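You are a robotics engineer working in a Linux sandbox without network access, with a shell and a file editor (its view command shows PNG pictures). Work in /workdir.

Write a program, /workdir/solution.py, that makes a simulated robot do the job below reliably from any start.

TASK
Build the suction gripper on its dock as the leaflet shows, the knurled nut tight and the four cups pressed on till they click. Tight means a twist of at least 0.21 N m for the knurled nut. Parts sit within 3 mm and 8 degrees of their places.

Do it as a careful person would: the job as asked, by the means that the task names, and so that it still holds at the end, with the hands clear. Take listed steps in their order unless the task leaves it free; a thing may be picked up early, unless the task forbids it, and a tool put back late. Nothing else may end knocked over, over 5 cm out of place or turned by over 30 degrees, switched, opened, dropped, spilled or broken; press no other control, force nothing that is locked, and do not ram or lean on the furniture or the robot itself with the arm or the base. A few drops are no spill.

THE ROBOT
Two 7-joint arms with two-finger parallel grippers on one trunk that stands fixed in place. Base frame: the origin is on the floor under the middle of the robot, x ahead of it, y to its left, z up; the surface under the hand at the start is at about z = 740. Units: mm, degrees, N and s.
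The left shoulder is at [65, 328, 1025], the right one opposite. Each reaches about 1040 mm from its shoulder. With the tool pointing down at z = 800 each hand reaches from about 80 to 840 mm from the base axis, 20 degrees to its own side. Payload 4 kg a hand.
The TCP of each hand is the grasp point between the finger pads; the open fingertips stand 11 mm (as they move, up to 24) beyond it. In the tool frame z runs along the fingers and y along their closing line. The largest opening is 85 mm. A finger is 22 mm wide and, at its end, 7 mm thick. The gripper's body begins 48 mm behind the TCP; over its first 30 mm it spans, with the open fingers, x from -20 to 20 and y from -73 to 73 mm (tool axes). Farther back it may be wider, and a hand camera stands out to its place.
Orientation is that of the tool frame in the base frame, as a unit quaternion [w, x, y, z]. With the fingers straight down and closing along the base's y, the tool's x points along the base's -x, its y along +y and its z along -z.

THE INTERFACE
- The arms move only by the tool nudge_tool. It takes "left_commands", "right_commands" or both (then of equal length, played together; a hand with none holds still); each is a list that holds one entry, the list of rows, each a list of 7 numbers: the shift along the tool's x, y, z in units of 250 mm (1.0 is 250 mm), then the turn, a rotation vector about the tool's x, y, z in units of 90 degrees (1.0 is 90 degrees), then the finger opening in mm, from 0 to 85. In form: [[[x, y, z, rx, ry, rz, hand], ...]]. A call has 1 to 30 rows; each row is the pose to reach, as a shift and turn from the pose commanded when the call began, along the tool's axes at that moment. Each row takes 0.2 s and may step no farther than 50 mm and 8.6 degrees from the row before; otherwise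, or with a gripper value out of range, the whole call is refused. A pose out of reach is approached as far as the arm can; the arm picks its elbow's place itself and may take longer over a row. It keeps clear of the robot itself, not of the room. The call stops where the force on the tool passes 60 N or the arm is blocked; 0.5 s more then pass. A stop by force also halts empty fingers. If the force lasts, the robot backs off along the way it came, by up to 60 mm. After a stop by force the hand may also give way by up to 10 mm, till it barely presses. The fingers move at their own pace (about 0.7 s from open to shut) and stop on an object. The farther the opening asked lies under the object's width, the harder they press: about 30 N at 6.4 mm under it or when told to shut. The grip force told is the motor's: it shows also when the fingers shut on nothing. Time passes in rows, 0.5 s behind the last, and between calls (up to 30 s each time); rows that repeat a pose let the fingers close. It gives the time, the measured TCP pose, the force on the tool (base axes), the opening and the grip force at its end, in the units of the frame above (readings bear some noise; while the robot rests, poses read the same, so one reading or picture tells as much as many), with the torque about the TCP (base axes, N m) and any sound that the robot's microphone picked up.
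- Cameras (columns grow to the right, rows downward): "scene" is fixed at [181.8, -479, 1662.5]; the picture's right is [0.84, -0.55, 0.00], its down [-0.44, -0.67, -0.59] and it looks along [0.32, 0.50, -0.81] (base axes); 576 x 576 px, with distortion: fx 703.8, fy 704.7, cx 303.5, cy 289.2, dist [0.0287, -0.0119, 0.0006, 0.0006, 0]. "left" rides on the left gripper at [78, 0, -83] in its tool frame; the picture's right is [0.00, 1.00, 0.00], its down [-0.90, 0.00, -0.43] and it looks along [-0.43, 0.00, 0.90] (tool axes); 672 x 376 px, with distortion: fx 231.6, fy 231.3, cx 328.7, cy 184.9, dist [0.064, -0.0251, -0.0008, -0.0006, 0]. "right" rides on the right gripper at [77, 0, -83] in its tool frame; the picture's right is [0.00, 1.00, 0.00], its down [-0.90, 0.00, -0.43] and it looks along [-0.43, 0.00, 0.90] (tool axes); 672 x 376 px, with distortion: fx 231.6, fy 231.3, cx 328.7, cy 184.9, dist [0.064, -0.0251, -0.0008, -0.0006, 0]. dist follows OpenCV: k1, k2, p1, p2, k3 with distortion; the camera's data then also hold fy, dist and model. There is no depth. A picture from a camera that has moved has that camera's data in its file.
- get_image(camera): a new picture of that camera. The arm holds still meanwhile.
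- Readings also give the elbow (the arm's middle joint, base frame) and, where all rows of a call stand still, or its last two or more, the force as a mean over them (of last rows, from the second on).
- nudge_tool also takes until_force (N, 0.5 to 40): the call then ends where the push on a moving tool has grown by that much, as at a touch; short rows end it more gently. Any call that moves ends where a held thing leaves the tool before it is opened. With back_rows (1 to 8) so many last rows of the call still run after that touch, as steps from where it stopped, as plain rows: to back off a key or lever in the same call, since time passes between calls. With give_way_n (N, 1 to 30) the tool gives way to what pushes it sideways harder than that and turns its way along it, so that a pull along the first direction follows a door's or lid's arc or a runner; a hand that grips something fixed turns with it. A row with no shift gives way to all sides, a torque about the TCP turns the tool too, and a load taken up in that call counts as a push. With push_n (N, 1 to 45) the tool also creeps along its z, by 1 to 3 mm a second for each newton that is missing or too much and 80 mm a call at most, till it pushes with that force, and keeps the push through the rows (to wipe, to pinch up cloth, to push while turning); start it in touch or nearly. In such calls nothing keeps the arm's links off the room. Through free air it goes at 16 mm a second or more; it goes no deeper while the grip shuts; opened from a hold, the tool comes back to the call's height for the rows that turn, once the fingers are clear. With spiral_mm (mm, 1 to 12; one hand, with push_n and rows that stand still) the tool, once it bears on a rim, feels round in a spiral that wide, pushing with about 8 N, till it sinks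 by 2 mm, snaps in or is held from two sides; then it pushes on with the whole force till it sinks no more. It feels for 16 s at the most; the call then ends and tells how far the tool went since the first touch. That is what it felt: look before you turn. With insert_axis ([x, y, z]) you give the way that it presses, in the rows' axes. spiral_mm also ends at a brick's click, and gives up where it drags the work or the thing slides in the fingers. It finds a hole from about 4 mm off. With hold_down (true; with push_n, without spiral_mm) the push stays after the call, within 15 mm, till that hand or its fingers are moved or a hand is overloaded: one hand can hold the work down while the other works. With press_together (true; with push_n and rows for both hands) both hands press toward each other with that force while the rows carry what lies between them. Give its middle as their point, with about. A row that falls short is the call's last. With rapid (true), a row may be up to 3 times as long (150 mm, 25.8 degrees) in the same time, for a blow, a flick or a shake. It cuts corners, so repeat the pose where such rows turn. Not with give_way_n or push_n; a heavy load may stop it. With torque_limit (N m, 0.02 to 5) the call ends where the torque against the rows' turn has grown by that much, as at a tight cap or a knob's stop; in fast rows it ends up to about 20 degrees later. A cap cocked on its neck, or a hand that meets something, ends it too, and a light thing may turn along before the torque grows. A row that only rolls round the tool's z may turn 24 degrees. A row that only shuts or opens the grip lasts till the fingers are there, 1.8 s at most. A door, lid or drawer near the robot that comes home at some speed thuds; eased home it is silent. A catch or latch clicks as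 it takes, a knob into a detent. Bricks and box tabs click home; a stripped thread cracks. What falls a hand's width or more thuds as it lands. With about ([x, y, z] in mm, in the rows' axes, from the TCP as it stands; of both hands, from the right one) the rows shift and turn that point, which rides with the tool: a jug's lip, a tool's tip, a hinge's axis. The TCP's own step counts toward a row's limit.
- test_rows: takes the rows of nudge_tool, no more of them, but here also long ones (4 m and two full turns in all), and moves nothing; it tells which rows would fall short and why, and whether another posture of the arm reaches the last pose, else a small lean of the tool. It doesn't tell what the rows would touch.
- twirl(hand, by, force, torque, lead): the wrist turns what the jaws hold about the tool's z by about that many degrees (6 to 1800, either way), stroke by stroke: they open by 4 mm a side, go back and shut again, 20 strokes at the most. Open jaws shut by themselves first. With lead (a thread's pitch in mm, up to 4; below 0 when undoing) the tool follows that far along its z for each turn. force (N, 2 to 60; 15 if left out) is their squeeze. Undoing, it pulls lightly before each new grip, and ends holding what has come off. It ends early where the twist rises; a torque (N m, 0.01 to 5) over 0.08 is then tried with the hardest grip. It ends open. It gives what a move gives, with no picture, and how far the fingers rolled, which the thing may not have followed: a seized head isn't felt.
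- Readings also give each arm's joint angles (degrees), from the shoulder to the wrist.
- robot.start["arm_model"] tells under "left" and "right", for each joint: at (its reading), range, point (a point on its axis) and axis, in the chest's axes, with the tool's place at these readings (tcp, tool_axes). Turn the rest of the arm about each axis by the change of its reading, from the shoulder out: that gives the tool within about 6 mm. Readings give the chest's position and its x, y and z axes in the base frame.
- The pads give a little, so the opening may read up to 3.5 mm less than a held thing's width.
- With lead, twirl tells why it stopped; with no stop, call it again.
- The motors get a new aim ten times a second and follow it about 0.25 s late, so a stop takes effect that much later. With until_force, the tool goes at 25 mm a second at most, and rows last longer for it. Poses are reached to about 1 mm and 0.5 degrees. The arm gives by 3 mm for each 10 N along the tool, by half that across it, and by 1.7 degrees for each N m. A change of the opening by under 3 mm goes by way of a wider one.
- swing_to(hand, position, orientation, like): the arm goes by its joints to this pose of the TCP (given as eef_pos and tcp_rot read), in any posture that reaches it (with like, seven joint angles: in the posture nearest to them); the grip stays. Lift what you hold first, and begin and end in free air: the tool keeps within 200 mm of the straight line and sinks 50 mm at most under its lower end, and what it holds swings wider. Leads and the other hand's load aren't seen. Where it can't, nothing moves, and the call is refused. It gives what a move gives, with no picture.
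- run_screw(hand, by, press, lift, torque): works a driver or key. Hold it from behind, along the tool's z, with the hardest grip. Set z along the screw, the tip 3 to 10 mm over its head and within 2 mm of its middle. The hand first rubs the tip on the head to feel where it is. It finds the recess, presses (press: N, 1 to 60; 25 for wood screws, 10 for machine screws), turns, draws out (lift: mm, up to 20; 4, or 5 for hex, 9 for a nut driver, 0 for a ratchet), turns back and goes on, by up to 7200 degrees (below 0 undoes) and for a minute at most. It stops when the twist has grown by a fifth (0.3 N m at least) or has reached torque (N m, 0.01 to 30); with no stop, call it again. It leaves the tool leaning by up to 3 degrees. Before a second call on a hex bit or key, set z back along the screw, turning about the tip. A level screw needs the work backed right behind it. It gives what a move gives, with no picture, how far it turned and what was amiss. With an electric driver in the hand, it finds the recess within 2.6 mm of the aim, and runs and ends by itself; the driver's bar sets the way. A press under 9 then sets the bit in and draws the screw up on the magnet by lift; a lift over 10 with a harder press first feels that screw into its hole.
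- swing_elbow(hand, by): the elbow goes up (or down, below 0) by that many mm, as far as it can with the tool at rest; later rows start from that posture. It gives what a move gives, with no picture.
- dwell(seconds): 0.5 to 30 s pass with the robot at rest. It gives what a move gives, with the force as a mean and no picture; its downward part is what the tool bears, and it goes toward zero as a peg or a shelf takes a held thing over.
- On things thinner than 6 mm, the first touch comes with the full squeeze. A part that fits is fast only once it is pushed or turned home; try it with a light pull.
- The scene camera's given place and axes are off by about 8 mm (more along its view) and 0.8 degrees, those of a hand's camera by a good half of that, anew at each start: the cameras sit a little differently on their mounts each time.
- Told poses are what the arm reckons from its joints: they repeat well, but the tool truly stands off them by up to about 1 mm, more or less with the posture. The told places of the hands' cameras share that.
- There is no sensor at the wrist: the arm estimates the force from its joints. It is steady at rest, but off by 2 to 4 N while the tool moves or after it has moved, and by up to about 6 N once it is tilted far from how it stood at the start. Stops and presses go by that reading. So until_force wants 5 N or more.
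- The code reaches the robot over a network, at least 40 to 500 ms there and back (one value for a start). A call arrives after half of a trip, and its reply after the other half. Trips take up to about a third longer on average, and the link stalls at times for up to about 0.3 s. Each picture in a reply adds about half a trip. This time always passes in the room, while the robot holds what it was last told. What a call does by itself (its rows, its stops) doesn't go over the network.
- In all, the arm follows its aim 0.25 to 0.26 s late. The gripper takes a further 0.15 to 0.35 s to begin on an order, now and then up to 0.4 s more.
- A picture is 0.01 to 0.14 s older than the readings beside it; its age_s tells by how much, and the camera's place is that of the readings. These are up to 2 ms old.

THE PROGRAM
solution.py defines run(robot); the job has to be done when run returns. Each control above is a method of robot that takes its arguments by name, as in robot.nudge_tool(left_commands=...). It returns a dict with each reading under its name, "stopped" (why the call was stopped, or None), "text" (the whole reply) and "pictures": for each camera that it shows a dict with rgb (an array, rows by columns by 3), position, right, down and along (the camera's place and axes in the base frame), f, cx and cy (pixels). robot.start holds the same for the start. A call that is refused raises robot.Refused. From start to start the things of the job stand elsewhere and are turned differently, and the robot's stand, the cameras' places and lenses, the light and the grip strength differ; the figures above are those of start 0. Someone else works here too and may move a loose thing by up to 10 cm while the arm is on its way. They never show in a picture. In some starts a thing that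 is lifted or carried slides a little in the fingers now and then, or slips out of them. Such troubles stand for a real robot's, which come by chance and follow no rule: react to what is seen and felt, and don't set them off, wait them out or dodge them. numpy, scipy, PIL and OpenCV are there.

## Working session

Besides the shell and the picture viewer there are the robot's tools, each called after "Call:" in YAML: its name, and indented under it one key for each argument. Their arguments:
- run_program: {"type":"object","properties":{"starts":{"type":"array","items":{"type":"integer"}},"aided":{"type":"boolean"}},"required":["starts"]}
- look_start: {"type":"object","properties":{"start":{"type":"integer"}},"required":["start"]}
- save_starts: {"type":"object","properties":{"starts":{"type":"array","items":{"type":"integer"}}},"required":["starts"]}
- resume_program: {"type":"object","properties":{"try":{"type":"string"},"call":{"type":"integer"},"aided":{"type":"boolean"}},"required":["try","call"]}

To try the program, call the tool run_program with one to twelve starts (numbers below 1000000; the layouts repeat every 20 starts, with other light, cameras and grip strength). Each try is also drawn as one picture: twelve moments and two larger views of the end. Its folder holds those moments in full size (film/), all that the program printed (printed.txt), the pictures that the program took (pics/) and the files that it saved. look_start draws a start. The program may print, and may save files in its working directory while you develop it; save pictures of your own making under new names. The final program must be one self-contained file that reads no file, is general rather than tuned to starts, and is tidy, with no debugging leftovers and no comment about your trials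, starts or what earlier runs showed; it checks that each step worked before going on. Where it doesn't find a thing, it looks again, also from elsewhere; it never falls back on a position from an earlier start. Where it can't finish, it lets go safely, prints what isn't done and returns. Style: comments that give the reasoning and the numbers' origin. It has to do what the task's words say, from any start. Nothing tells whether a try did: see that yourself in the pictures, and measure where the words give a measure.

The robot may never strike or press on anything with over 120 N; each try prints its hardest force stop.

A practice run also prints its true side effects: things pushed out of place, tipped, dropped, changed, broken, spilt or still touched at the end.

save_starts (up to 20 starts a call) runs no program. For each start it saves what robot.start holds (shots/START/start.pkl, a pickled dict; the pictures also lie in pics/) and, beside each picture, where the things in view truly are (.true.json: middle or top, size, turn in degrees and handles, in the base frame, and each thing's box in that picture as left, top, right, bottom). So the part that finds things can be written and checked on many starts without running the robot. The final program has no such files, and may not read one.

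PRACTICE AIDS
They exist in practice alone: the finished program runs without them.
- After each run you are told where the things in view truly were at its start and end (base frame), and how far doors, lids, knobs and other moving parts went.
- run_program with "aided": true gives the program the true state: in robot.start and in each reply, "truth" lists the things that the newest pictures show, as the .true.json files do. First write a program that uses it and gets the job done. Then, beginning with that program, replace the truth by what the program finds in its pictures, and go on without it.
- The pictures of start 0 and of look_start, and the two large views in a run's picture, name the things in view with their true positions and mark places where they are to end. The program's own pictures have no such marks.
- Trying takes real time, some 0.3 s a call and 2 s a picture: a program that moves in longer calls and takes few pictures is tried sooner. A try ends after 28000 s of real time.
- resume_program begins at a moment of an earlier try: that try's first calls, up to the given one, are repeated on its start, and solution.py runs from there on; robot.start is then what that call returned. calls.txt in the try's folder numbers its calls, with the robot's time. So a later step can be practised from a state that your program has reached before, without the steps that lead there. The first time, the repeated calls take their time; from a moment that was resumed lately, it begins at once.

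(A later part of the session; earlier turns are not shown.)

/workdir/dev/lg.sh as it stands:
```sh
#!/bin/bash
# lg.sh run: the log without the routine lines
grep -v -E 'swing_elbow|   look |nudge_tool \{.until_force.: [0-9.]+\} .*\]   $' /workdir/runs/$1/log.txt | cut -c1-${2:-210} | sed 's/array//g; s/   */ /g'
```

```bash
cd /workdir; dev/lg.sh 018_start15 170 | grep -v -E 'seat|STEP' | awk '$1>275 && $1<640' | cut -c1-160 | head -70
```

```text
 277.1 c93 now cup [779.5 196. 757.8] tilt 0.0 yaw -0.0 m1.63 moved 1.3 TRUE [779.0, 197.0, 758.0] tilt 0 err [ 0.5 -1. -0.2]
 277.1 c93 PLAN l cup [779.5 196. 757.8] t0 c2.1/2.2 y-20 l9 w41 tip21.9 -> [450. 250.] t0 +0.0 y-40 l9 (1.6s)
 287.7 c97 in hand 0.1 [ 0.1 0.1 0.1 -0.1 -0. ] 0.46 [ 0.1 0.1 0.1 -0.1 0. ] 0.47 TRUE [779.0, 196.0, 758.0] tilt 0 err [ 0.6 0.1 -0.3]
 293.4 c99 in hand 0.3 [ 0.1 0.1 0. -0.7 0. ] 0.51 [-0.1 0. 0.1 -0. -0. ] 0.52 TRUE [449.0, 250.0, 791.0] tilt 0 err [ 0.1 -0.9 0.6]
 300.9 c103 now cup [450.4 250.1 757.8] tilt 0.0 yaw -0.0 m1.63 moved 0.3 TRUE [450.0, 250.0, 758.0] tilt 0 err [ 0.4 0.1 -0.2]
 300.9 c103 PLAN l nut [788.5 152.5 747.3] t0 c3.4/3.6 y-40 l15 w31 tip6.7 -> [425. 25.] t0 +0.0 y0 l15 (3.3s)
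 310.4 c105 now nut [788. 152. 747.3] tilt 0.0 yaw 0.0 m1.70 moved 0.7 TRUE [788.0, 153.0, 747.0] tilt 0 err [-0. -1. 0.3]
 310.4 c105 PLAN l nut [788. 152. 747.3] t0 c2.9/3.0 y-40 l15 w31 tip6.7 -> [425. 25.] t0 +0.0 y0 l15 (0.9s)
 319.6 c109 in hand 0.2 [0.2 0.1 0.2 0.2 0. ] 0.38 [0.2 0.2 0.3 0.2 0. ] 0.37 TRUE [788.0, 153.0, 747.0] tilt 0 err [ 0.4 -1.1 0.1]
 325.8 c111 in hand 0.3 [-0.1 -0.1 0.1 -0.4 0. ] 0.46 [-0. -0.1 0. -0. 0. ] 0.45 TRUE [424.0, 25.0, 783.0] tilt 0 err [ 0.9 -0.4 -0.2]
 333.1 c115 now nut [424.4 24.3 747.3] tilt 0.0 yaw 0.0 m1.65 moved 0.4 TRUE [424.0, 24.0, 747.0] tilt 0 err [0.4 0.3 0.3]
 333.1 c115 PLAN l manifold [504.1 486. 756. ] t0 c1.1/1.5 y-7 l0 w53 tip13.5 -> port None +0.0 y-45 l0 (0.8s)
 338.6 c117 now manifold [505.7 488.3 756. ] tilt 0.0 yaw 37.6 m1.37 moved 2.9 TRUE [505.0, 489.0, 756.0] tilt 0 err [ 0.7 -0.7 0. ]
 338.6 c117 PLAN l manifold [505.7 488.3 756. ] t0 c0.4/0.8 y-7 l0 w53 tip13.5 -> port None +0.0 y-45 l0 (0.0s)
 348.0 c121 in hand 1.2 [ 0.5 0. 0.8 -0.2 0. ] 0.47 [ 0.5 0. 0.8 -0.2 0. ] 0.47 TRUE [506.0, 489.0, 756.0] tilt 0 err [ 0.3 -0.3 -0.8]
 357.7 c125 in hand 1.4 [-0.1 -0. 0.1 0. 0. ] 0.47 [-0.1 -0. 0.1 0. 0. ] 0.47 TRUE [636.0, 150.0, 932.0] tilt 0 err [ 0.4 0.2 -1.6]
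 357.7 c125 DROP manifold None [-54.34 25.45 0. ] [-54.34 25.45 2.82]
 364.2 c127 nudge_tool {} [582.2 175.8 951.4] F [-0.8 3.7 0.7] gap 76.0 j [ 6 38 -20 73 12 72 20] {'heard': 'thud, thud, thud'} 
 366.4 c128 nudge_tool {} [ 582.1 175.2 1001.8] F [-1.5 1.4 0.9] gap 76.0 j [ 6 36 -20 67 12 80 20] {'heard': 'thud, thud'} 
 370.5 c131 NOT HOME manifold [ 0.64 -0.98 4.09 0.12 -0.01] TRUE [490.0, 266.0, 756.0] tilt 180 err [ 146.7 -115.1 88. ]
 370.5 c131 SEARCH ['manifold']
 375.0 c133 now manifold [490.5 265.6 756. ] tilt 0.0 yaw 3.3 m1.25 new TRUE [490.0, 266.0, 756.0] tilt 180 err [ 0.5 -0.4 0. ]
 375.0 c133 PRINT Trying again: the manifold slipped out of the fingers.
 375.0 c133 CHECK
 378.4 c135 PLAN l manifold [490.5 265.6 756. ] t0 c1.5/1.8 y48 l0 w53 tip13.5 -> port None +0.0 y45 l0 (0.9s)
 383.4 c137 now manifold [491.1 266.7 756. ] tilt 0.0 yaw 3.3 m1.12 moved 1.2 TRUE [490.0, 266.0, 756.0] tilt 180 err [1.1 0.7 0. ]
 383.4 c137 PLAN l manifold [491.1 266.7 756. ] t0 c0.8/1.1 y48 l0 w53 tip13.5 -> port None +0.0 y45 l0 (0.0s)
 392.3 c141 in hand 0.9 [-0.2 -0. 0.9 -0.7 -0.1] 0.29 [-0.2 -0. 0.9 -0.7 -0.1] 0.28 TRUE [491.0, 267.0, 756.0] tilt 180 err [-0.2 -0.3 -0.9]
 397.3 c143 in hand 1.0 [-0. -0. 0.1 0.1 -0. ] 0.33 [-0. 0. 0.1 0.1 -0. ] 0.34 TRUE [637.0, 152.0, 931.0] tilt 179 err [ 0.4 -0.3 -1.4]
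 408.7 c146 lower manifold off [ 0.06 -0.04 -0.43]
 412.6 c149 HOME manifold [ 0.58 0.57 -1.39 0.37 0.84] TRUE [638.0, 151.0, 844.0] tilt 180 err [-0.4 -1. 0. ]
 412.6 c149 PLAN l filter [522.9 197. 749. ] t0 c1.6/4.0 y-80 l0 w16 tip9.0 -> port 0 +22.0 y-50 l0 (1.6s)
 422.1 c152 now filter [521.9 196. 749. ] tilt 0.0 yaw 0.0 m1.35 moved 1.4 TRUE [522.0, 196.0, 749.0] tilt 0 err [-0.1 -0. 0. ]
 422.1 c152 PLAN l filter [521.9 196. 749. ] t0 c0.9/3.3 y-80 l0 w16 tip9.0 -> port 0 +22.0 y-50 l0 (0.2s)
 430.1 c156 in hand 0.5 [0.2 0. 0.2 0.5 0. ] 0.44 [ 0.1 0. 0.2 0.9 -0. ] 0.43 TRUE [522.0, 196.0, 749.0] tilt 0 err [-0.5 -0.3 -0.2]
 435.0 c158 in hand 0.6 [-0.2 -0.1 0.2 0.2 -0. ] 0.57 [-0.1 -0.1 0.1 0. -0. ] 0.56 TRUE [690.0, 150.0, 881.0] tilt 0 err [-0.3 -0.3 -1. ]
 435.0 c158 DROP filter 0 [ 9.03 -7.91 0. ] [ 9.03 -7.91 4.06]
 440.2 c160 nudge_tool {} [698.7 142.1 908.7] F [-0.5 2.5 2.8] gap 36.4 j [14 57 -6 39 4 84 32] {'heard': 'thud'} 
 447.5 c164 NOT HOME filter [0. 0.] TRUE [712.0, 50.0, 748.0] tilt 90 err [-22.7 100.8 93. ]
 447.5 c164 NOT HOME filter [0. 0.] TRUE [712.0, 50.0, 748.0] tilt 90 err [-75. 152.5 93. ]
 447.5 c164 NOT HOME filter [0. 0.] TRUE [712.0, 50.0, 748.0] tilt 90 err [-126.7 100.3 93. ]
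 447.5 c164 NOT HOME filter [0. 0.34] TRUE [712.0, 50.0, 748.0] tilt 90 err [-74.4 48.5 93. ]
 447.5 c164 SEARCH ['filter']
 452.3 c166 now filter [711.1 50.4 747.9] tilt 90.0 yaw 93.7 m1.49 moved 124.4 TRUE [712.0, 50.0, 748.0] tilt 90 err [-0.9 0.4 -0.1]
 452.3 c166 PRINT Trying again: the filter slipped out of the fingers.
 452.3 c166 CHECK
 455.0 c168 PLAN l filter [571. -98.5 749. ] t0 c3.3/5.6 y0 l0 w16 tip9.0 -> port 0 +22.0 y0 l0 (0.8s)
 459.6 c170 now filter [571.6 -98.9 749. ] tilt 0.0 yaw 0.0 m1.15 moved 0.7 TRUE [571.0, -99.0, 749.0] tilt 0 err [0.6 0.1 0. ]
 459.6 c170 PLAN l filter [571.6 -98.9 749. ] t0 c2.5/4.8 y0 l0 w16 tip9.0 -> port 0 +22.0 y0 l0 (0.3s)
 468.1 c174 in hand 0.6 [ 0.4 -0. 0.2 0.6 0. ] 0.58 [ 0.4 -0.1 0.3 1. -0. ] 0.61 TRUE [571.0, -99.0, 749.0] tilt 0 err [ 0.9 -0.2 -0.3]
 475.0 c177 in hand 0.6 [-0.3 -0. 0.2 -0.2 -0. ] 0.72 [-0.1 -0. 0. -0. -0. ] 0.72 TRUE [690.0, 151.0, 882.0] tilt 1 err [ 0.2 -0.5 -0.2]
 479.6 c179 nudge_tool {'until_force': 8.0} [685.1 150.5 889.7] F [-0.3 1.7 5.6] gap 16.0 j [ 18 54 6 49 -4 76 -14] stopped in row 4 (left hand): FELT 
 481.8 c181 LOWER FAILED filter off [ 0.14 -0.2 25.02]
 483.2 c183 in hand 0.7 [-0.1 -0. 0.2 -0.1 -0. ] 0.71 [-0.1 -0. 0.1 -0. -0. ] 0.70 TRUE [688.0, 151.0, 881.0] tilt 0 err [ 0.1 -0.3 -0.6]
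 487.2 c185 lower filter off [ 1.19 0.19 24.86]
 490.9 c188 NOT HOME filter [0.29 0.42] TRUE [682.0, 150.0, 869.0] tilt 0 err [ 6.8 -0. -28. ]
 490.9 c188 SEARCH ['filter']
 494.7 c190 now filter [681.3 149.5 869. ] tilt 0.0 yaw 0.0 m1.23 moved 103.4 TRUE [682.0, 150.0, 869.0] tilt 0 err [-0.7 -0.5 0. ]
 494.7 c190 CHECK
 497.5 c192 PLAN l filter [680.4 149.4 869. ] t0 c2.2/4.5 y-20 l0 w16 tip9.0 -> port 0 +22.0 y-20 l0 (1.2s)
 502.1 c194 now filter [682.7 149.1 869. ] tilt 0.0 yaw 0.0 m1.22 moved 2.3 TRUE [682.0, 150.0, 869.0] tilt 0 err [ 0.7 -0.9 0. ]
 502.1 c194 PLAN l filter [682.7 149.1 869. ] t0 c1.4/3.7 y-20 l0 w16 tip9.0 -> port 0 +22.0 y-20 l0 (0.4s)
 510.8 c198 in hand 0.9 [-0.3 0. 0.1 -0.1 -0. ] 0.45 [-0.5 0. 0.2 -0.1 -0. ] 0.46 TRUE [682.0, 150.0, 869.0] tilt 0 err [ 0.6 -0.3 -0.1]
 512.7 c200 in hand 1.0 [-0.1 -0.1 0.1 0.1 0. ] 0.40 [-0.1 -0.1 -0.1 0. 0. ] 0.40 TRUE [687.0, 151.0, 881.0] tilt 0 err [ 0.6 -0.5 -0.2]
 517.8 c203 LOWER FAILED filter off [ 1.23 0.42 25.65]
 519.2 c205 in hand 1.1 [-0. 0. 0.1 0. -0. ] 0.42 [-0.1 0. 0.3 -0. -0. ] 0.43 TRUE [688.0, 150.0, 881.0] tilt 0 err [0.4 0.1 0.2]
 541.3 c209 nudge_tool {'push_n': 12, 'spiral_mm': 4} [686.9 145.2 889.1] F [ 6.8 0.8 11.2] gap 16.0 j [16 55 0 48 0 76 4] {'the left tool went since the first 
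 541.3 c209 LOWER FAILED filter off [-1.82 -4.77 24.62]
 542.7 c211 in hand 3.5 [ 0.2 0.1 0.1 -0.1 -0. ] 0.22 [ 0.1 0.1 0.2 -0. -0. ] 0.20 TRUE [683.0, 152.0, 874.0] tilt 8 err [-0. 0.1 -1.3]
 545.2 c213 in hand 0.1 [-0. -0. 0.1 -0.1 0. ] 0.49 [-0. -0. 0.1 -0. 0. ] 0.50 TRUE [688.0, 150.0, 882.0] tilt 1 err [-0.3 -0.4 -1. ]
```

View /workdir/runs/018_start15/film.png

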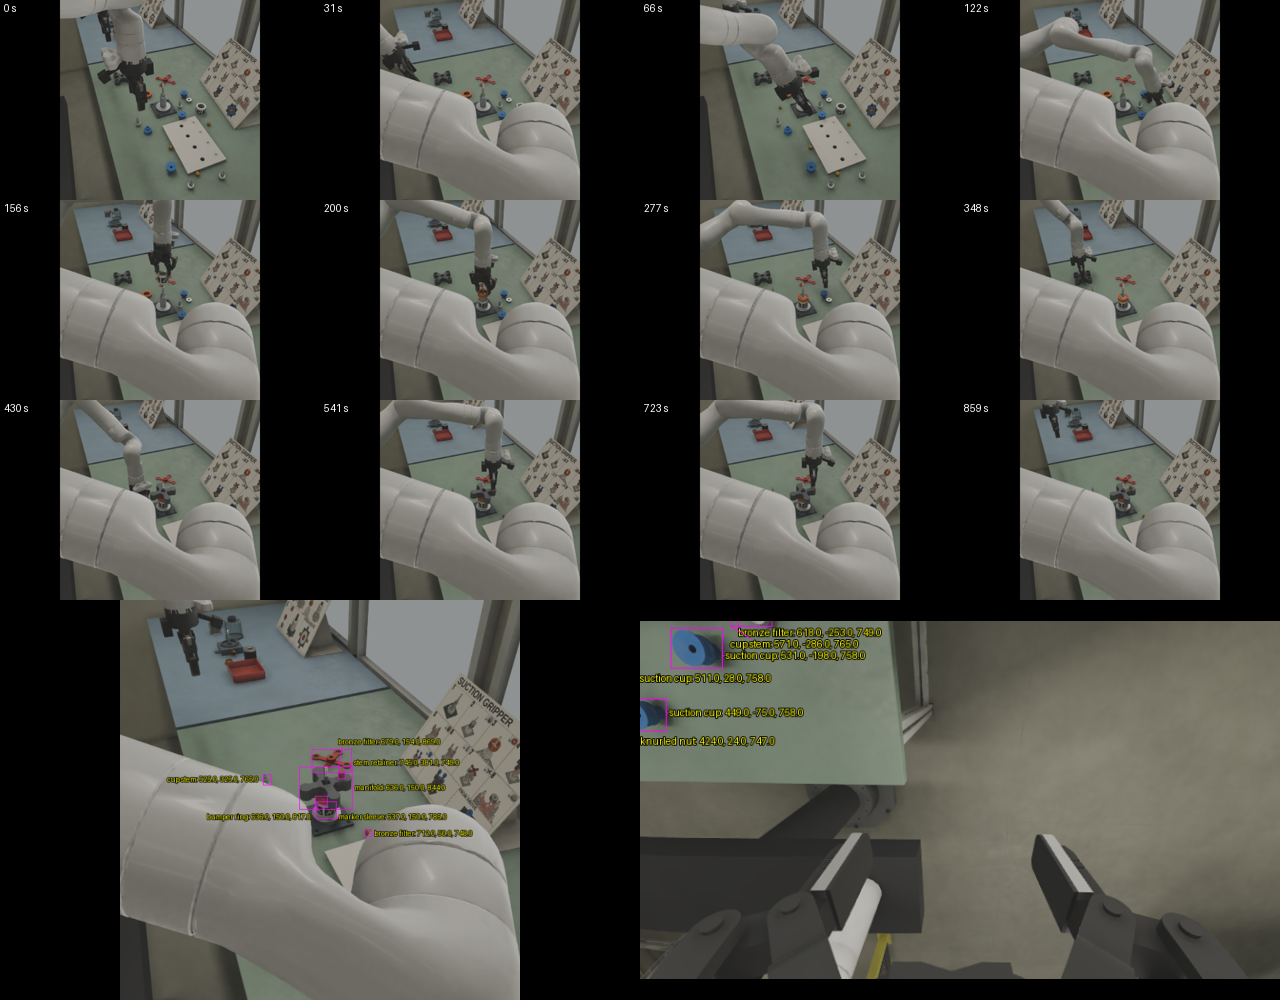

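```bash
cd /workdir && ls && wc -l src/*.py dev/*.py && cat dev/build.sh && cat dev/lg.sh && ls runs 2>/dev/null | tail -30
```

```text
dev
pics
runs
shots
solution.py
src
src_016
src_old
start0
tmp
    11 src/00_head.py
   203 src/10_geometry.py
    29 src/15_hand.py
   199 src/20_view.py
    91 src/25_parts.py
   439 src/30_finding.py
   181 src/40_arm.py
   371 src/50_planning.py
   506 src/60_job.py
   102 dev/dbg.py
    55 dev/dims.py
    19 dev/drops.py
    33 dev/dry.py
    11 dev/e1.py
     8 dev/e2.py
    14 dev/e3.py
    29 dev/e4.py
    49 dev/geo.py
    10 dev/h1.py
    12 dev/h2.py
    12 dev/h3.py
    27 dev/h4.py
     9 dev/h5.py
     6 dev/h6.py
    10 dev/h7.py
    11 dev/inhand.py
    66 dev/lib0.py
    19 dev/lying.py
    19 dev/mont.py
    13 dev/p1.py
    10 dev/p2.py
    15 dev/p3.py
    13 dev/p4.py
    28 dev/p5.py
    12 dev/p6.py
    12 dev/p7.py
     7 dev/p8.py
    14 dev/reg.py
    15 dev/s1.py
     3 dev/show.py
     4 dev/sub.py
    35 dev/t1.py
    38 dev/t2.py
    44 dev/t3.py
    15 dev/tight.py
    42 dev/tools.py
  2871 total
#!/bin/bash
# build.sh [extra dev files]: concatenates src/*.py (and extras) into solution.py
cd /workdir; python3 - "$@" <<'P'
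import glob,sys
parts=[open(f).read().strip('\n') for f in sorted(glob.glob('src/*.py'))+sys.argv[1:]]
open('solution.py','w').write('\n\n\n'.join(parts)+'\n')
compile(open('solution.py').read(),'solution.py','exec')
P
#!/bin/bash
# lg.sh run: the log without the routine lines
grep -v -E 'swing_elbow|   look |nudge_tool \{.until_force.: [0-9.]+\} .*\]   $' /workdir/runs/$1/log.txt | cut -c1-${2:-210} | sed 's/array//g; s/   */ /g'
014_start1
014_start10
014_start11
014_start12
014_start13
014_start14
014_start15
014_start16
014_start4
014_start6
014_start7
014_start9
015_start1
015_start6
016_start10
016_start12
016_start7
016_start9
017_start11
017_start12
017_start13
017_start14
017_start15
017_start16
017_start18
017_start19
018_start14
018_start15
018_start17
018_start8
```

```bash
cd /workdir && cat src/00_head.py src/10_geometry.py src/15_hand.py src/20_view.py
```

```text
import contextlib
import copy
import itertools
from collections import Counter, namedtuple
from functools import cache, cached_property

import cv2
import numpy as np
from scipy import ndimage
from scipy.spatial.transform import Rotation

# ---------------------------------------------------------------- geometry

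X, Y, Z = np.eye(3)


def turn_by(vector):
    """The rotation by a vector in degrees."""
    return cv2.Rodrigues(np.radians(np.asarray(vector, float)))[0]


def turn(axis, degrees):
    return turn_by(degrees * axis)


def turn_between(a, b):
    """Rotation vector in degrees, in a's axes, that takes the axes a to the axes b."""
    return np.degrees(cv2.Rodrigues(a.T @ b)[0].ravel())


def norm(v):
    return float(np.linalg.norm(v))


def unit(v):
    v = np.asarray(v, float)
    return v / np.maximum(np.linalg.norm(v, axis=-1, keepdims=True), 1e-9)


def heading(v):
    return float(np.degrees(np.arctan2(v[1], v[0])))


def towards(degrees):
    return np.array([np.cos(np.radians(degrees)), np.sin(np.radians(degrees)), 0.0])


def wrap(degrees, period=360.0):
    return (degrees + period / 2) % period - period / 2


def apart(a, b):
    """Distance in the table's plane."""
    return norm(np.subtract(a[:2], b[:2]))


def at_height(p, z):
    return np.array([p[0], p[1], z], float)


class Pose:
    """Place p and axes R (columns) of a frame."""

    def __init__(self, p, R=np.eye(3)):
        self.p, self.R = np.array(p, float), np.array(R, float)

    def __call__(self, points):
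        return np.asarray(points, float) @ self.R.T + self.p

    def __mul__(self, other):
        return Pose(self(other.p), self.R @ other.R)

    def local(self, points):
        return (np.asarray(points, float) - self.p) @ self.R

    def inverse(self):
        return Pose(-self.p @ self.R, self.R.T)

    def shifted(self, by):
        return Pose(self.p + by, self.R)

    @property
    def axis(self):
        return self.R[:, 2]

    @property
    def yaw(self):
        return heading(self.R[:, 0])

    @property
    def tilt(self):
        return float(np.degrees(np.arccos(np.clip(self.R[2, 2], -1, 1))))


def segment_points(a, b, step):
    a, b = np.asarray(a, float), np.asarray(b, float)
    n = max(1, int(norm(b - a) / step))
    return a + np.outer((np.arange(n) + 0.5) / n, b - a), np.tile(unit(b - a), (n, 1))


class Lathe:
    """A turned body about a line along z; outer and bore are lists of (z, radius)."""

    def __init__(self, outer, bore=(), at=(0, 0), hollow=False):
        self.outer, self.bore = np.array(outer, float), np.array(bore, float).reshape(-1, 2)
        self.at, self.hollow = at_height(at, 0), hollow

    def inside(self, points, grow=0.0):
        r = np.hypot(points[..., 0] - self.at[0], points[..., 1] - self.at[1])
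        z = points[..., 2]
        found = (z > self.outer[0, 0] - grow) & (z < self.outer[-1, 0] + grow)
        found &= r < np.interp(z, *self.outer.T) + grow
        if len(self.bore):
            found &= r > np.interp(z, *self.bore.T, left=-99) - grow
        return found

    def rings(self, profile, step):
        for z, r in profile:
            a = np.linspace(0, 2 * np.pi, max(12, int(2 * np.pi * r / step)), endpoint=False)
            yield (self.at + np.c_[r * np.cos(a), r * np.sin(a), np.full_like(a, z)],
                   np.c_[-np.sin(a), np.cos(a), np.zeros_like(a)])

    def edges(self, eye, step):
        """Points and tangents of the rims, and of the lines where the walls turn from the eye."""
        yield from self.rings(np.vstack([self.outer, self.bore]), step)
        eye = eye - self.at
        for (z0, r0), (z1, r1) in zip(self.outer, self.outer[1:]):
            if z1 - z0 > 1.5:
                c = (r0 + (r1 - r0) / (z1 - z0) * (eye[2] - z0)) / max(norm(eye[:2]), 1e-6)
                if abs(c) < 1:
                    for side in (-1, 1):
                        out = towards(heading(eye) + side * np.degrees(np.arccos(c)))
                        yield segment_points(self.at + r0 * out + z0 * Z, self.at + r1 * out + z1 * Z, step)

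    def hulls(self):
        """Corner points of convex pieces that make up the body (its bore left out)."""
        rings = [p for p, _ in self.rings(self.outer, self.outer[:, 1].max() / 4)]
        return [np.vstack(pair) for pair in zip(rings, rings[1:])]

    def skin(self, step):
        """Points all over the outside."""
        ends = np.interp(self.outer[[0, -1], 0], *self.bore.T, left=0) if len(self.bore) else (0, 0)
        profile = np.vstack([(self.outer[0, 0], ends[0]), self.outer, (self.outer[-1, 0], ends[1])])
        dense = [np.linspace(a, b, 1 + int(norm(b - a) / step), endpoint=False)
                 for a, b in zip(profile, profile[1:])]
        return np.vstack([points for points, _ in self.rings(np.vstack(dense), step)])


class Block:
    """A box between two corners."""

    def __init__(self, low, high, hollow=False):
        self.low, self.high, self.hollow = np.array(low, float), np.array(high, float), hollow
        self.corners = np.array(list(itertools.product(*zip(low, high))), float)

    def inside(self, points, grow=0.0):
        return np.all((points > self.low - grow) & (points < self.high + grow), axis=-1)

    def edges(self, eye, step):
        for a, b in itertools.combinations(self.corners, 2):
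            if np.count_nonzero(a != b) == 1:
                yield segment_points(a, b, step)

    def hulls(self):
        return [self.corners]

    def skin(self, step):
        lines = [np.linspace(a, b, 2 + int((b - a) / step)) for a, b in zip(self.low, self.high)]
        points = np.stack(np.meshgrid(*lines), -1).reshape(-1, 3)
        return points[np.any((points == self.low) | (points == self.high), 1)]


class Solid:
    """A shape made of turned bodies and boxes, in its own frame. Hollow pieces are cut out of it."""

    def __init__(self, *pieces):
        self.pieces = pieces
        filled = [piece for piece in pieces if not piece.hollow]
        self.hulls = [hull for piece in filled for hull in piece.hulls()]
        self.points = np.vstack(self.hulls)
        low, high = self.points.min(0), self.points.max(0)
        self.middle, self.height, self.span = (low + high) / 2, high[2], norm(high - low)
        self.skin = np.vstack([piece.skin(np.clip(self.span / 45, 3.5, 12)) for piece in filled])

    def inside(self, points, grow=0.0):
        found = np.zeros(points.shape[:-1], bool)
        for piece in self.pieces:
            if piece.hollow:
                found &= ~piece.inside(points, -grow)
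            else:
                found |= piece.inside(points, grow)
        return found

    def hides(self, points, eye):
        """Which of the points the solid hides from the eye (all in the solid's frame)."""
        way = unit(eye - points)
        first = np.maximum(np.sum((self.middle - points) * way, 1) - self.span / 2, 0)
        steps = np.r_[0.5, 1.0, np.arange(1.6, self.span, max(1.5, self.span / 60))]
        along = first[:, None] + steps
        return self.inside(points[:, None] + along[..., None] * way[:, None], -0.12).any(1)

    def visible_edges(self, eye, step):
        points, tangents = map(np.vstack, zip(*(e for piece in self.pieces for e in piece.edges(eye, step))))
        # A true edge has material on well under half of the ways round it.
        a = unit(np.cross(tangents, [0.31, 0.23, 0.92]))
        b = np.cross(tangents, a)
        angles = np.linspace(0, 2 * np.pi, 16, endpoint=False)[:, None, None]
        filled = self.inside(points + 0.3 * (np.cos(angles) * a + np.sin(angles) * b)).mean(0)
        keep = (filled > 0.05) & (filled < 0.9) & ~self.hides(points, eye)
        flat = np.abs(filled - 0.5) < 0.04
        if len(self.pieces) > 1:
            # Where two pieces lie flush there is no edge to see.
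            keep &= ~(flat & (np.abs(tangents[:, 2]) < 0.01))
        return points[keep], tangents[keep]
# ---------------------------------------------------------------- the hand's shape

CAMERA = Pose((77, 0, -82.2), np.array([[0, -0.903, -0.4295], [1, 0, 0], [0, -0.4295, 0.903]]))


def fingertips(gap):
    """How far the tips stand beyond the TCP: 11 mm when open; they swing on 57.5 mm links."""
    return float(11 + np.sqrt(57.5 ** 2 - (min(gap, 85) / 2 - 5.5) ** 2) - 44)


def finger_boxes(gap):
    """The two fingers from the tips back to the knuckles, as boxes in the tool's frame."""
    half, tip = gap / 2, fingertips(gap)
    boxes = []
    for wide, thick, back, front in ((11, 7.5, 38, 0), (9, 14, 38, 6), (19, 17, 62, 37), (15, 34, 80, 40)):
        boxes.append(((-wide, half, tip - back), (wide, half + thick, tip - front)))
        boxes.append(((-wide, -half - thick, tip - back), (wide, -half, tip - front)))
    return boxes


def hand_boxes(gap):
    """The whole hand: fingers, links, body, wrist, the box on its back and the two cameras."""
    near, far = max(56, gap / 2 + 20), max(68, gap / 2 + 32)
    return np.array(finger_boxes(gap) + [
        ((-15, gap / 2, -50), (15, near, -32)), ((-15, -near, -50), (15, -gap / 2, -32)),
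        ((-20, -far, -104), (20, far, -48)), ((-38, -40, -190), (38, 40, -104)),
        ((-46, -46, -350), (46, 46, -190)), ((-57, -21, -122), (-29, 21, -84)),
        ((63, -25, -118), (92, 25, -84)), ((38, -25, -128), (101, 25, -98)),
        ((38, -46, -178), (85, 46, -135))], float)
# ---------------------------------------------------------------- pictures

EDGE_SLOPE = 10.0  # colour change per pixel that counts as half clear; the grain gives 2 to 5


def told_pose(picture):
    u, _, vt = np.linalg.svd(np.array([picture[k] for k in ("right", "down", "along")], float).T)
    return Pose(picture["position"], u @ vt)


def tints(rgb):
    """Red over blue and green over both, as logarithms, which shadows leave as they are."""
    red, green, blue = np.moveaxis(np.log(cv2.GaussianBlur(np.float32(rgb), (0, 0), 1.0) + 4), -1, 0)
    return np.dstack([red - blue, green - (red + blue) / 2])


def ramp(value, zero, one):
    return np.clip((value - zero) / (one - zero), 0, 1)


class View:
    """One picture of a hand's camera. camera is its pose in the hand, tint the table's in that camera."""

    def __init__(self, picture, hand, gap, camera, tint):
        self.rgb = np.asarray(picture["rgb"])
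        self.size = np.array(self.rgb.shape[1::-1])
        self.focal = np.array([picture["f"], picture.get("fy", picture["f"])], float)
        self.centre = np.array([picture["cx"], picture["cy"]], float)
        self.dist = np.array(picture.get("dist", np.zeros(5)), float)
        self.hand, self.gap = hand, gap
        self.smooth = cv2.GaussianBlur(np.float32(self.rgb), (0, 0), 0.7)
        self.adjust(camera, tint)

    def adjust(self, camera, tint):
        self.camera = self.hand * camera
        boxes = hand_boxes(self.gap)[:10].tolist() + [((-20, -74, -75), (20, 74, -48))]
        self.hidden = grown(self.paint([self.hand(Block(*box).corners) for box in boxes]), 2)
        self.painted = {}
        self.ground = self.on_level(np.moveaxis(np.indices(self.size[::-1] // 4)[::-1], 0, -1) * 4 + 1.5, TABLE)
        # Against the green table, (warm, green) is (-0.74, 0) for the cups, (0.85, -0.39) for the
        # retainer, (0.78, -0.12) for the ring, (0.8, 0.08) for the filters, (0, -0.09) for anything grey.
        warm, green = np.moveaxis(tints(self.rgb) - np.float32(tint), -1, 0)
        hue, warmth = green / np.maximum(warm, 0.1), ramp(warm, 0.2, 0.55)
        plain = ramp(np.abs(warm), 0.25, 0.12)
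        self.colours = {"blue": ramp(warm, -0.2, -0.5), "red": warmth * ramp(hue, -0.25, -0.35),
                        "orange": warmth * ramp(hue, -0.35, -0.25) * ramp(hue, -0.03, -0.09),
                        "bronze": warmth * ramp(hue, -0.11, -0.04),
                        "grey": plain * ramp(green, -0.02, -0.065),
                        "green": ramp(np.abs(warm), 0.15, 0.08) * ramp(green, -0.05, -0.02)}

    @property
    def eye(self):
        return self.camera.p

    def pixels(self, points):
        """Pixels of points that are given in the camera's frame."""
        depth = np.maximum(points[..., 2], 1.0)
        x, y = points[..., 0] / depth, points[..., 1] / depth
        # The lens's formula folds back outside the picture, so it is held at the corners' value.
        r2 = np.minimum(x * x + y * y, 2.8)
        k1, k2, p1, p2, k3 = self.dist
        radial = 1 + r2 * (k1 + r2 * (k2 + r2 * k3))
        return np.stack([x * radial + 2 * p1 * x * y + p2 * (r2 + 2 * x * x),
                         y * radial + 2 * p2 * x * y + p1 * (r2 + 2 * y * y)], -1) * self.focal + self.centre

    def project(self, points):
        return self.pixels(self.camera.local(points))

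    def on_level(self, uv, z):
        """Where the pixels' rays meet the height z."""
        uv = np.asarray(uv, float)
        xy = (uv - self.centre) / self.focal
        for _ in range(6):
            xy = xy + (uv - self.pixels(np.append(xy, np.ones_like(xy[..., :1]), -1) * 100)) / self.focal
        rays = np.append(xy, np.ones_like(xy[..., :1]), -1) @ self.camera.R.T
        return self.eye + rays * ((z - self.eye[2]) / np.minimum(rays[..., 2:], -0.02))

    def holds(self, uv, margin=2):
        return np.all((uv >= margin) & (uv <= self.size - 1 - margin), axis=-1)

    def pixel_size(self, point):
        """Millimetres to a pixel there."""
        return max(self.camera.local(point)[2], 40) / self.focal[0]

    def paint(self, hulls, corner=(0, 0), size=None):
        """Convex pieces, each as the height of its top over the table, in the picture or a window of it."""
        image = np.zeros(tuple((self.size if size is None else size)[::-1]), np.uint8)
        uv = (np.clip(self.project(np.vstack(hulls)) - corner, -9000, 9000) * 16).astype(np.int32)
        outlines = np.split(uv, np.cumsum([len(hull) for hull in hulls])[:-1])
        tops = np.clip([hull[:, 2].max() - TABLE for hull in hulls], 1, 254)
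        for i in np.argsort(tops):
            cv2.fillConvexPoly(image, cv2.convexHull(outlines[i]), int(tops[i]), shift=4)
        return image

    def cover(self, things):
        """For each pixel the height over the table up to which the things or the hand hide what is there."""
        cover = np.uint8(self.hidden) * 255
        for thing in things:
            if thing not in self.painted:
                self.painted[thing] = cv2.dilate(self.paint(thing.hulls), np.ones((3, 3), np.uint8))
            cover = np.maximum(cover, self.painted[thing])
        return cover


def grown(mask, pixels):
    return cv2.dilate(np.uint8(mask), cv2.getStructuringElement(cv2.MORPH_ELLIPSE, (2 * pixels + 1,) * 2)) > 0


def window(image, corner, size, outside=0):
    return cv2.warpAffine(np.float32(image), np.float32([[1, 0, -corner[0]], [0, 1, -corner[1]]]),
                          (int(size[0]), int(size[1])), flags=cv2.INTER_NEAREST, borderValue=outside)


def sample(image, uv):
    """The image's values at pixels (rows by columns by 2), interpolated."""
    uv = np.clip(uv, -2000, 2000).astype(np.float32)
    return cv2.remap(image, uv[..., 0], uv[..., 1], cv2.INTER_LINEAR, borderMode=cv2.BORDER_REPLICATE)


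# ---------------------------------------------------------------- fitting edges


def drawn_edges(view, solid, pose, cover):
    """Visible edge points of a solid (in its own frame), with their pixels and normals there."""
    step = max(0.8, 1.5 * view.pixel_size(pose(solid.middle)), solid.span / 110)
    points, tangents = solid.visible_edges(pose.local(view.eye), step)
    uv = view.project(pose(points))
    along = view.project(pose(points + 0.2 * tangents)) - uv
    keep = view.holds(uv, 4) & (view.camera.local(pose(points))[:, 2] > 20)
    keep &= np.linalg.norm(along, axis=1) > 0.03 / step
    column, row = np.round(uv[keep]).astype(int).T
    keep[keep] = cover[row, column] < np.clip(pose(points[keep])[:, 2] - TABLE + 2, 1, 255)
    return points[keep], uv[keep], unit(along[keep] @ [[0, 1], [-1, 0]])


def nearest_edges(view, uv, normals, reach):
    """For each point the likeliest edge along its normal: how far off in pixels, and how clear."""
    t = np.arange(-np.ceil(reach) - 1, np.ceil(reach) + 1.1, 0.5)
    profile = sample(view.smooth, uv[:, None] + t[:, None] * normals[:, None])
    slope = np.linalg.norm(profile[:, 2:] - profile[:, :-2], axis=2)
    before, here, after = slope[:, :-2], slope[:, 1:-1], slope[:, 2:]
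    clear = here ** 2 / (here ** 2 + EDGE_SLOPE ** 2) * ((here >= before) & (here > after))
    best = np.argmax(clear * np.exp(-0.5 * (1.5 * t[2:-2] / reach) ** 2), 1)
    pick = np.arange(len(uv)), best
    bend = np.minimum(before[pick] - 2 * here[pick] + after[pick], -1e-3)
    return t[2:-2][best] + np.clip(0.25 * (before[pick] - after[pick]) / bend, -0.3, 0.3), clear[pick]


def likeliest(targets, candidates, typical=None):
    """Of the candidates for x (see fit_edges), the one that lays the drawn edges on the steepest slopes."""
    scores = np.zeros(len(candidates))
    for view, solid, place, cover in targets:
        points, _, normals = drawn_edges(view, solid, place(0 * candidates[0] if typical is None else typical), cover)
        if len(points):
            uv = np.array([view.project(place(x)(points)) for x in candidates])
            slopes = np.linalg.norm(sample(view.smooth, uv + 1.3 * normals) - sample(view.smooth, uv - 1.3 * normals), axis=2)
            scores += np.sum(slopes ** 2 / (slopes ** 2 + (2 * EDGE_SLOPE) ** 2), 1)
    return candidates[np.argmax(scores)]


def grid(*axes):
    return np.array(list(itertools.product(*axes)), float)


def fit_edges(targets, spread, reaches=(3, 2, 1.5, 1), mount=None, start=None):
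    """Fits the edges of solids to those in the pictures, searching so many pixels round by round.

    A target is (view, solid, place, cover): place(x) is the solid's pose, cover what may hide it.
    mount(x), if given, is the camera's pose in the hand. x is expected within spread of start, or of 0.
    Returns x and the share of the drawn edges that the pictures bear out.
    """
    spread = np.asarray(spread, float)
    x = start = np.zeros(len(spread)) if start is None else start

    def camera(view, x):
        return view.hand * mount(x) if mount else view.camera

    def misses(x):
        return np.concatenate([np.sum((view.pixels(camera(view, x).local(place(x)(points))) - goal) * normals, 1)
                               for view, place, points, goal, normals, _ in marks])

    for reach in reaches:
        marks = []
        for view, solid, place, cover in targets:
            view.camera = camera(view, x)
            points, uv, normals = drawn_edges(view, solid, place(x), cover)
            if len(points) >= 8:
                off, clear = nearest_edges(view, uv, normals, reach)
                marks.append((view, place, points, uv + off[:, None] * normals, normals, clear))
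        if not marks:
            return x, 0.0
        clear, miss = np.concatenate([mark[-1] for mark in marks]), misses(x)
        slopes = np.stack([misses(x + step) - miss for step in np.diag(spread / 100)], 1) * 100 / spread
        for _ in range(6):
            weight = clear / (1 + (miss / (0.35 * reach)) ** 2)
            step = np.linalg.solve((slopes.T * weight) @ slopes + np.diag(1 / spread ** 2),
                                   (slopes.T * weight) @ miss + (x - start) / spread ** 2)
            x, miss = x - step, miss - slopes @ step
    return x, float(np.mean(clear * (np.abs(miss) < 0.8)))
```

```bash
cd /workdir && cat src/25_parts.py
```

```text
# ---------------------------------------------------------------- the things, measured in close pictures

TABLE = 740.0
PORTS = [52.0 * towards(a) for a in (0, 90, 180, 270)]


def cross_arms(half_width, inner, outer, height):
    return [Block((inner, -half_width, 0), (outer, half_width, height)),
            Block((-outer, -half_width, 0), (-inner, half_width, height)),
            Block((-half_width, inner, 0), (half_width, outer, height)),
            Block((-half_width, -outer, 0), (half_width, -inner, height))]


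SHAPES = {
    "dock": Solid(Block((-55, -55, 0), (55, 55, 10)), Lathe([(10, 38), (22, 38)]),
                  Lathe([(22, 16), (86, 16), (88, 14)]), Block((-9.2, -9.2, 88), (9.2, 9.2, 100)),
                  Lathe([(100, 4.7), (162, 4.7)]),
                  *[Lathe([(10, 4.5), (13.5, 4.5)], at=bolt) for bolt in grid((-44, 44), (-44, 44))]),
    "board": Solid(Block((-135.5, -88, 0), (135.5, 88, 14)),
                   *[Lathe([(14, 2.5), (22, 2.5)], at=(x, 60.5)) for x in (-99, -33, 33, 99)],
                   *[Lathe([(2, 8.6), (14, 8.6)], at=(x, -4), hollow=True) for x in (-99, -33, 33, 99)]),
    "leaflet": Solid(Block((0, -215, 0), (2, 215, 305))),
    "sleeve": Solid(Lathe([(0, 25), (46, 25)], [(0, 16.6), (46, 16.6)])),
    "ring": Solid(Lathe([(0, 27), (18.7, 27)], [(0, 16.7), (17.5, 16.7), (18.7, 18)])),
    "manifold": Solid(Lathe([(0, 21), (32, 21)]), *cross_arms(10.5, 15, 41, 31.4),
                      *[Lathe([(0, 15.2), (32, 15.2)], [(5, 8.7), (30, 8.7), (32, 10.6)], at) for at in PORTS],
                      Block((-9.7, -9.7, -1), (9.7, 9.7, 32), hollow=True)),
    "filter": Solid(Lathe([(0, 7), (1, 7.95), (17, 7.95), (18, 7)])),
    "stem": Solid(Lathe([(0, 6.4), (1.5, 7.9), (8, 7.9), (8, 11.6), (16, 11.6), (16, 6.9), (38, 6.9), (38, 4.5),
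                         (48, 4.5), (50, 3.2)], [(0, 2.5), (50, 2.5)])),
    "retainer": Solid(Lathe([(0, 14.1), (17.5, 14.1)], [(0, 5.7), (17.5, 5.7)]), *cross_arms(7.9, 10, 42, 5),
                      *[Lathe([(0, 14.5), (5, 14.5)], [(0, 8.3), (5, 8.3)], at) for at in PORTS]),
    "nut": Solid(Lathe([(0, 15.5), (14.6, 15.5)], [(0, 5.3), (14.6, 5.3)])),
    "cup": Solid(Lathe([(0, 10.6), (14, 10.6), (17, 18), (21, 12.5), (24.8, 18.2), (29, 12.5), (35.5, 20.5)],
                       [(0, 4.2), (30.5, 4.2), (35.5, 20)])),
}

# Colour, how many there are, and the tilts at which one can rest: those of its outline's straight sides.
Look = namedtuple("Look", "colour count tilts")
LOOKS = {
    "board": Look("grey", 1, (0,)), "dock": Look("grey", 1, (0,)), "leaflet": Look("grey", 1, (34,)),
    "sleeve": Look("grey", 1, (0, 90)), "ring": Look("orange", 1, (0, 90)), "manifold": Look("grey", 1, (0,)),
    "filter": Look("bronze", 4, (0, 90)), "stem": Look("grey", 4, (0, 102.5)), "retainer": Look("red", 1, (0,)),
    "nut": Look("grey", 1, (0, 90)), "cup": Look("blue", 4, (0, 66.5, 82.3, 180)),
}
ROUND = ("sleeve", "ring", "filter", "stem", "nut", "cup")
SHINY = ("stem", "nut")
EITHER_WAY_UP = ("sleeve", "ring", "filter", "nut")

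# The leaflet's steps in their order: the part, its port (None: the dock's middle), the height of its foot
# over the table once it is home, and the height of what it has to find (the rod's tip, a port, a barb).
Step = namedtuple("Step", "kind port seat entry")
STEPS = [Step("sleeve", None, 22, 162), Step("ring", None, 68, 162), Step("manifold", None, 88, 162),
         *[Step("filter", port, 92, 120) for port in range(4)],
         *[Step("stem", port, 111.5, 120) for port in range(4)],
         Step("retainer", None, 128, 162), Step("nut", None, 145.7, 162),
         *[Step("cup", port, 150, 162) for port in range(4)]]


def seat_of(step, dock, twist):
    """Where a step's part belongs; twist is the manifold's turn on the dock's square, in degrees."""
    return dock * Pose(0 * Z, turn(Z, twist)) * Pose(at_height(0 * Z if step.port is None else PORTS[step.port],
                                                               step.seat))


class Thing:
    """A thing at a pose. Its own frame has the origin in the middle of its foot and z up when it stands."""

    def __init__(self, kind, pose):
        self.kind, self.pose, self.solid, self.colour = kind, pose, SHAPES[kind], LOOKS[kind].colour
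        self.middle = pose(self.solid.middle)
        self.hulls = [pose(hull) for hull in self.solid.hulls]
        self.points = np.vstack(self.hulls)
        self.foot, self.top = self.points[:, 2].min(), self.points[:, 2].max()
        self.stands = pose.tilt < 20
        self.lies = 20 <= pose.tilt < 160
        self.yaw = heading(pose.axis) if self.lies else pose.yaw
        self.filled, self.merit = None, 0.0  # how well the pictures bore it out: see Room.refine

    @cached_property
    def skin(self):
        return self.pose(self.solid.skin)


def resting(solid, middle, R, level):
    """The pose with these axes in which the solid rests on the level with its middle over the point."""
    return Pose(at_height(middle[:2] - (R @ solid.middle)[:2], level - (solid.points @ R[2]).min()), R)


def tipped(yaw, tilt):
    return turn(Z, yaw) @ turn(Y, tilt)
```

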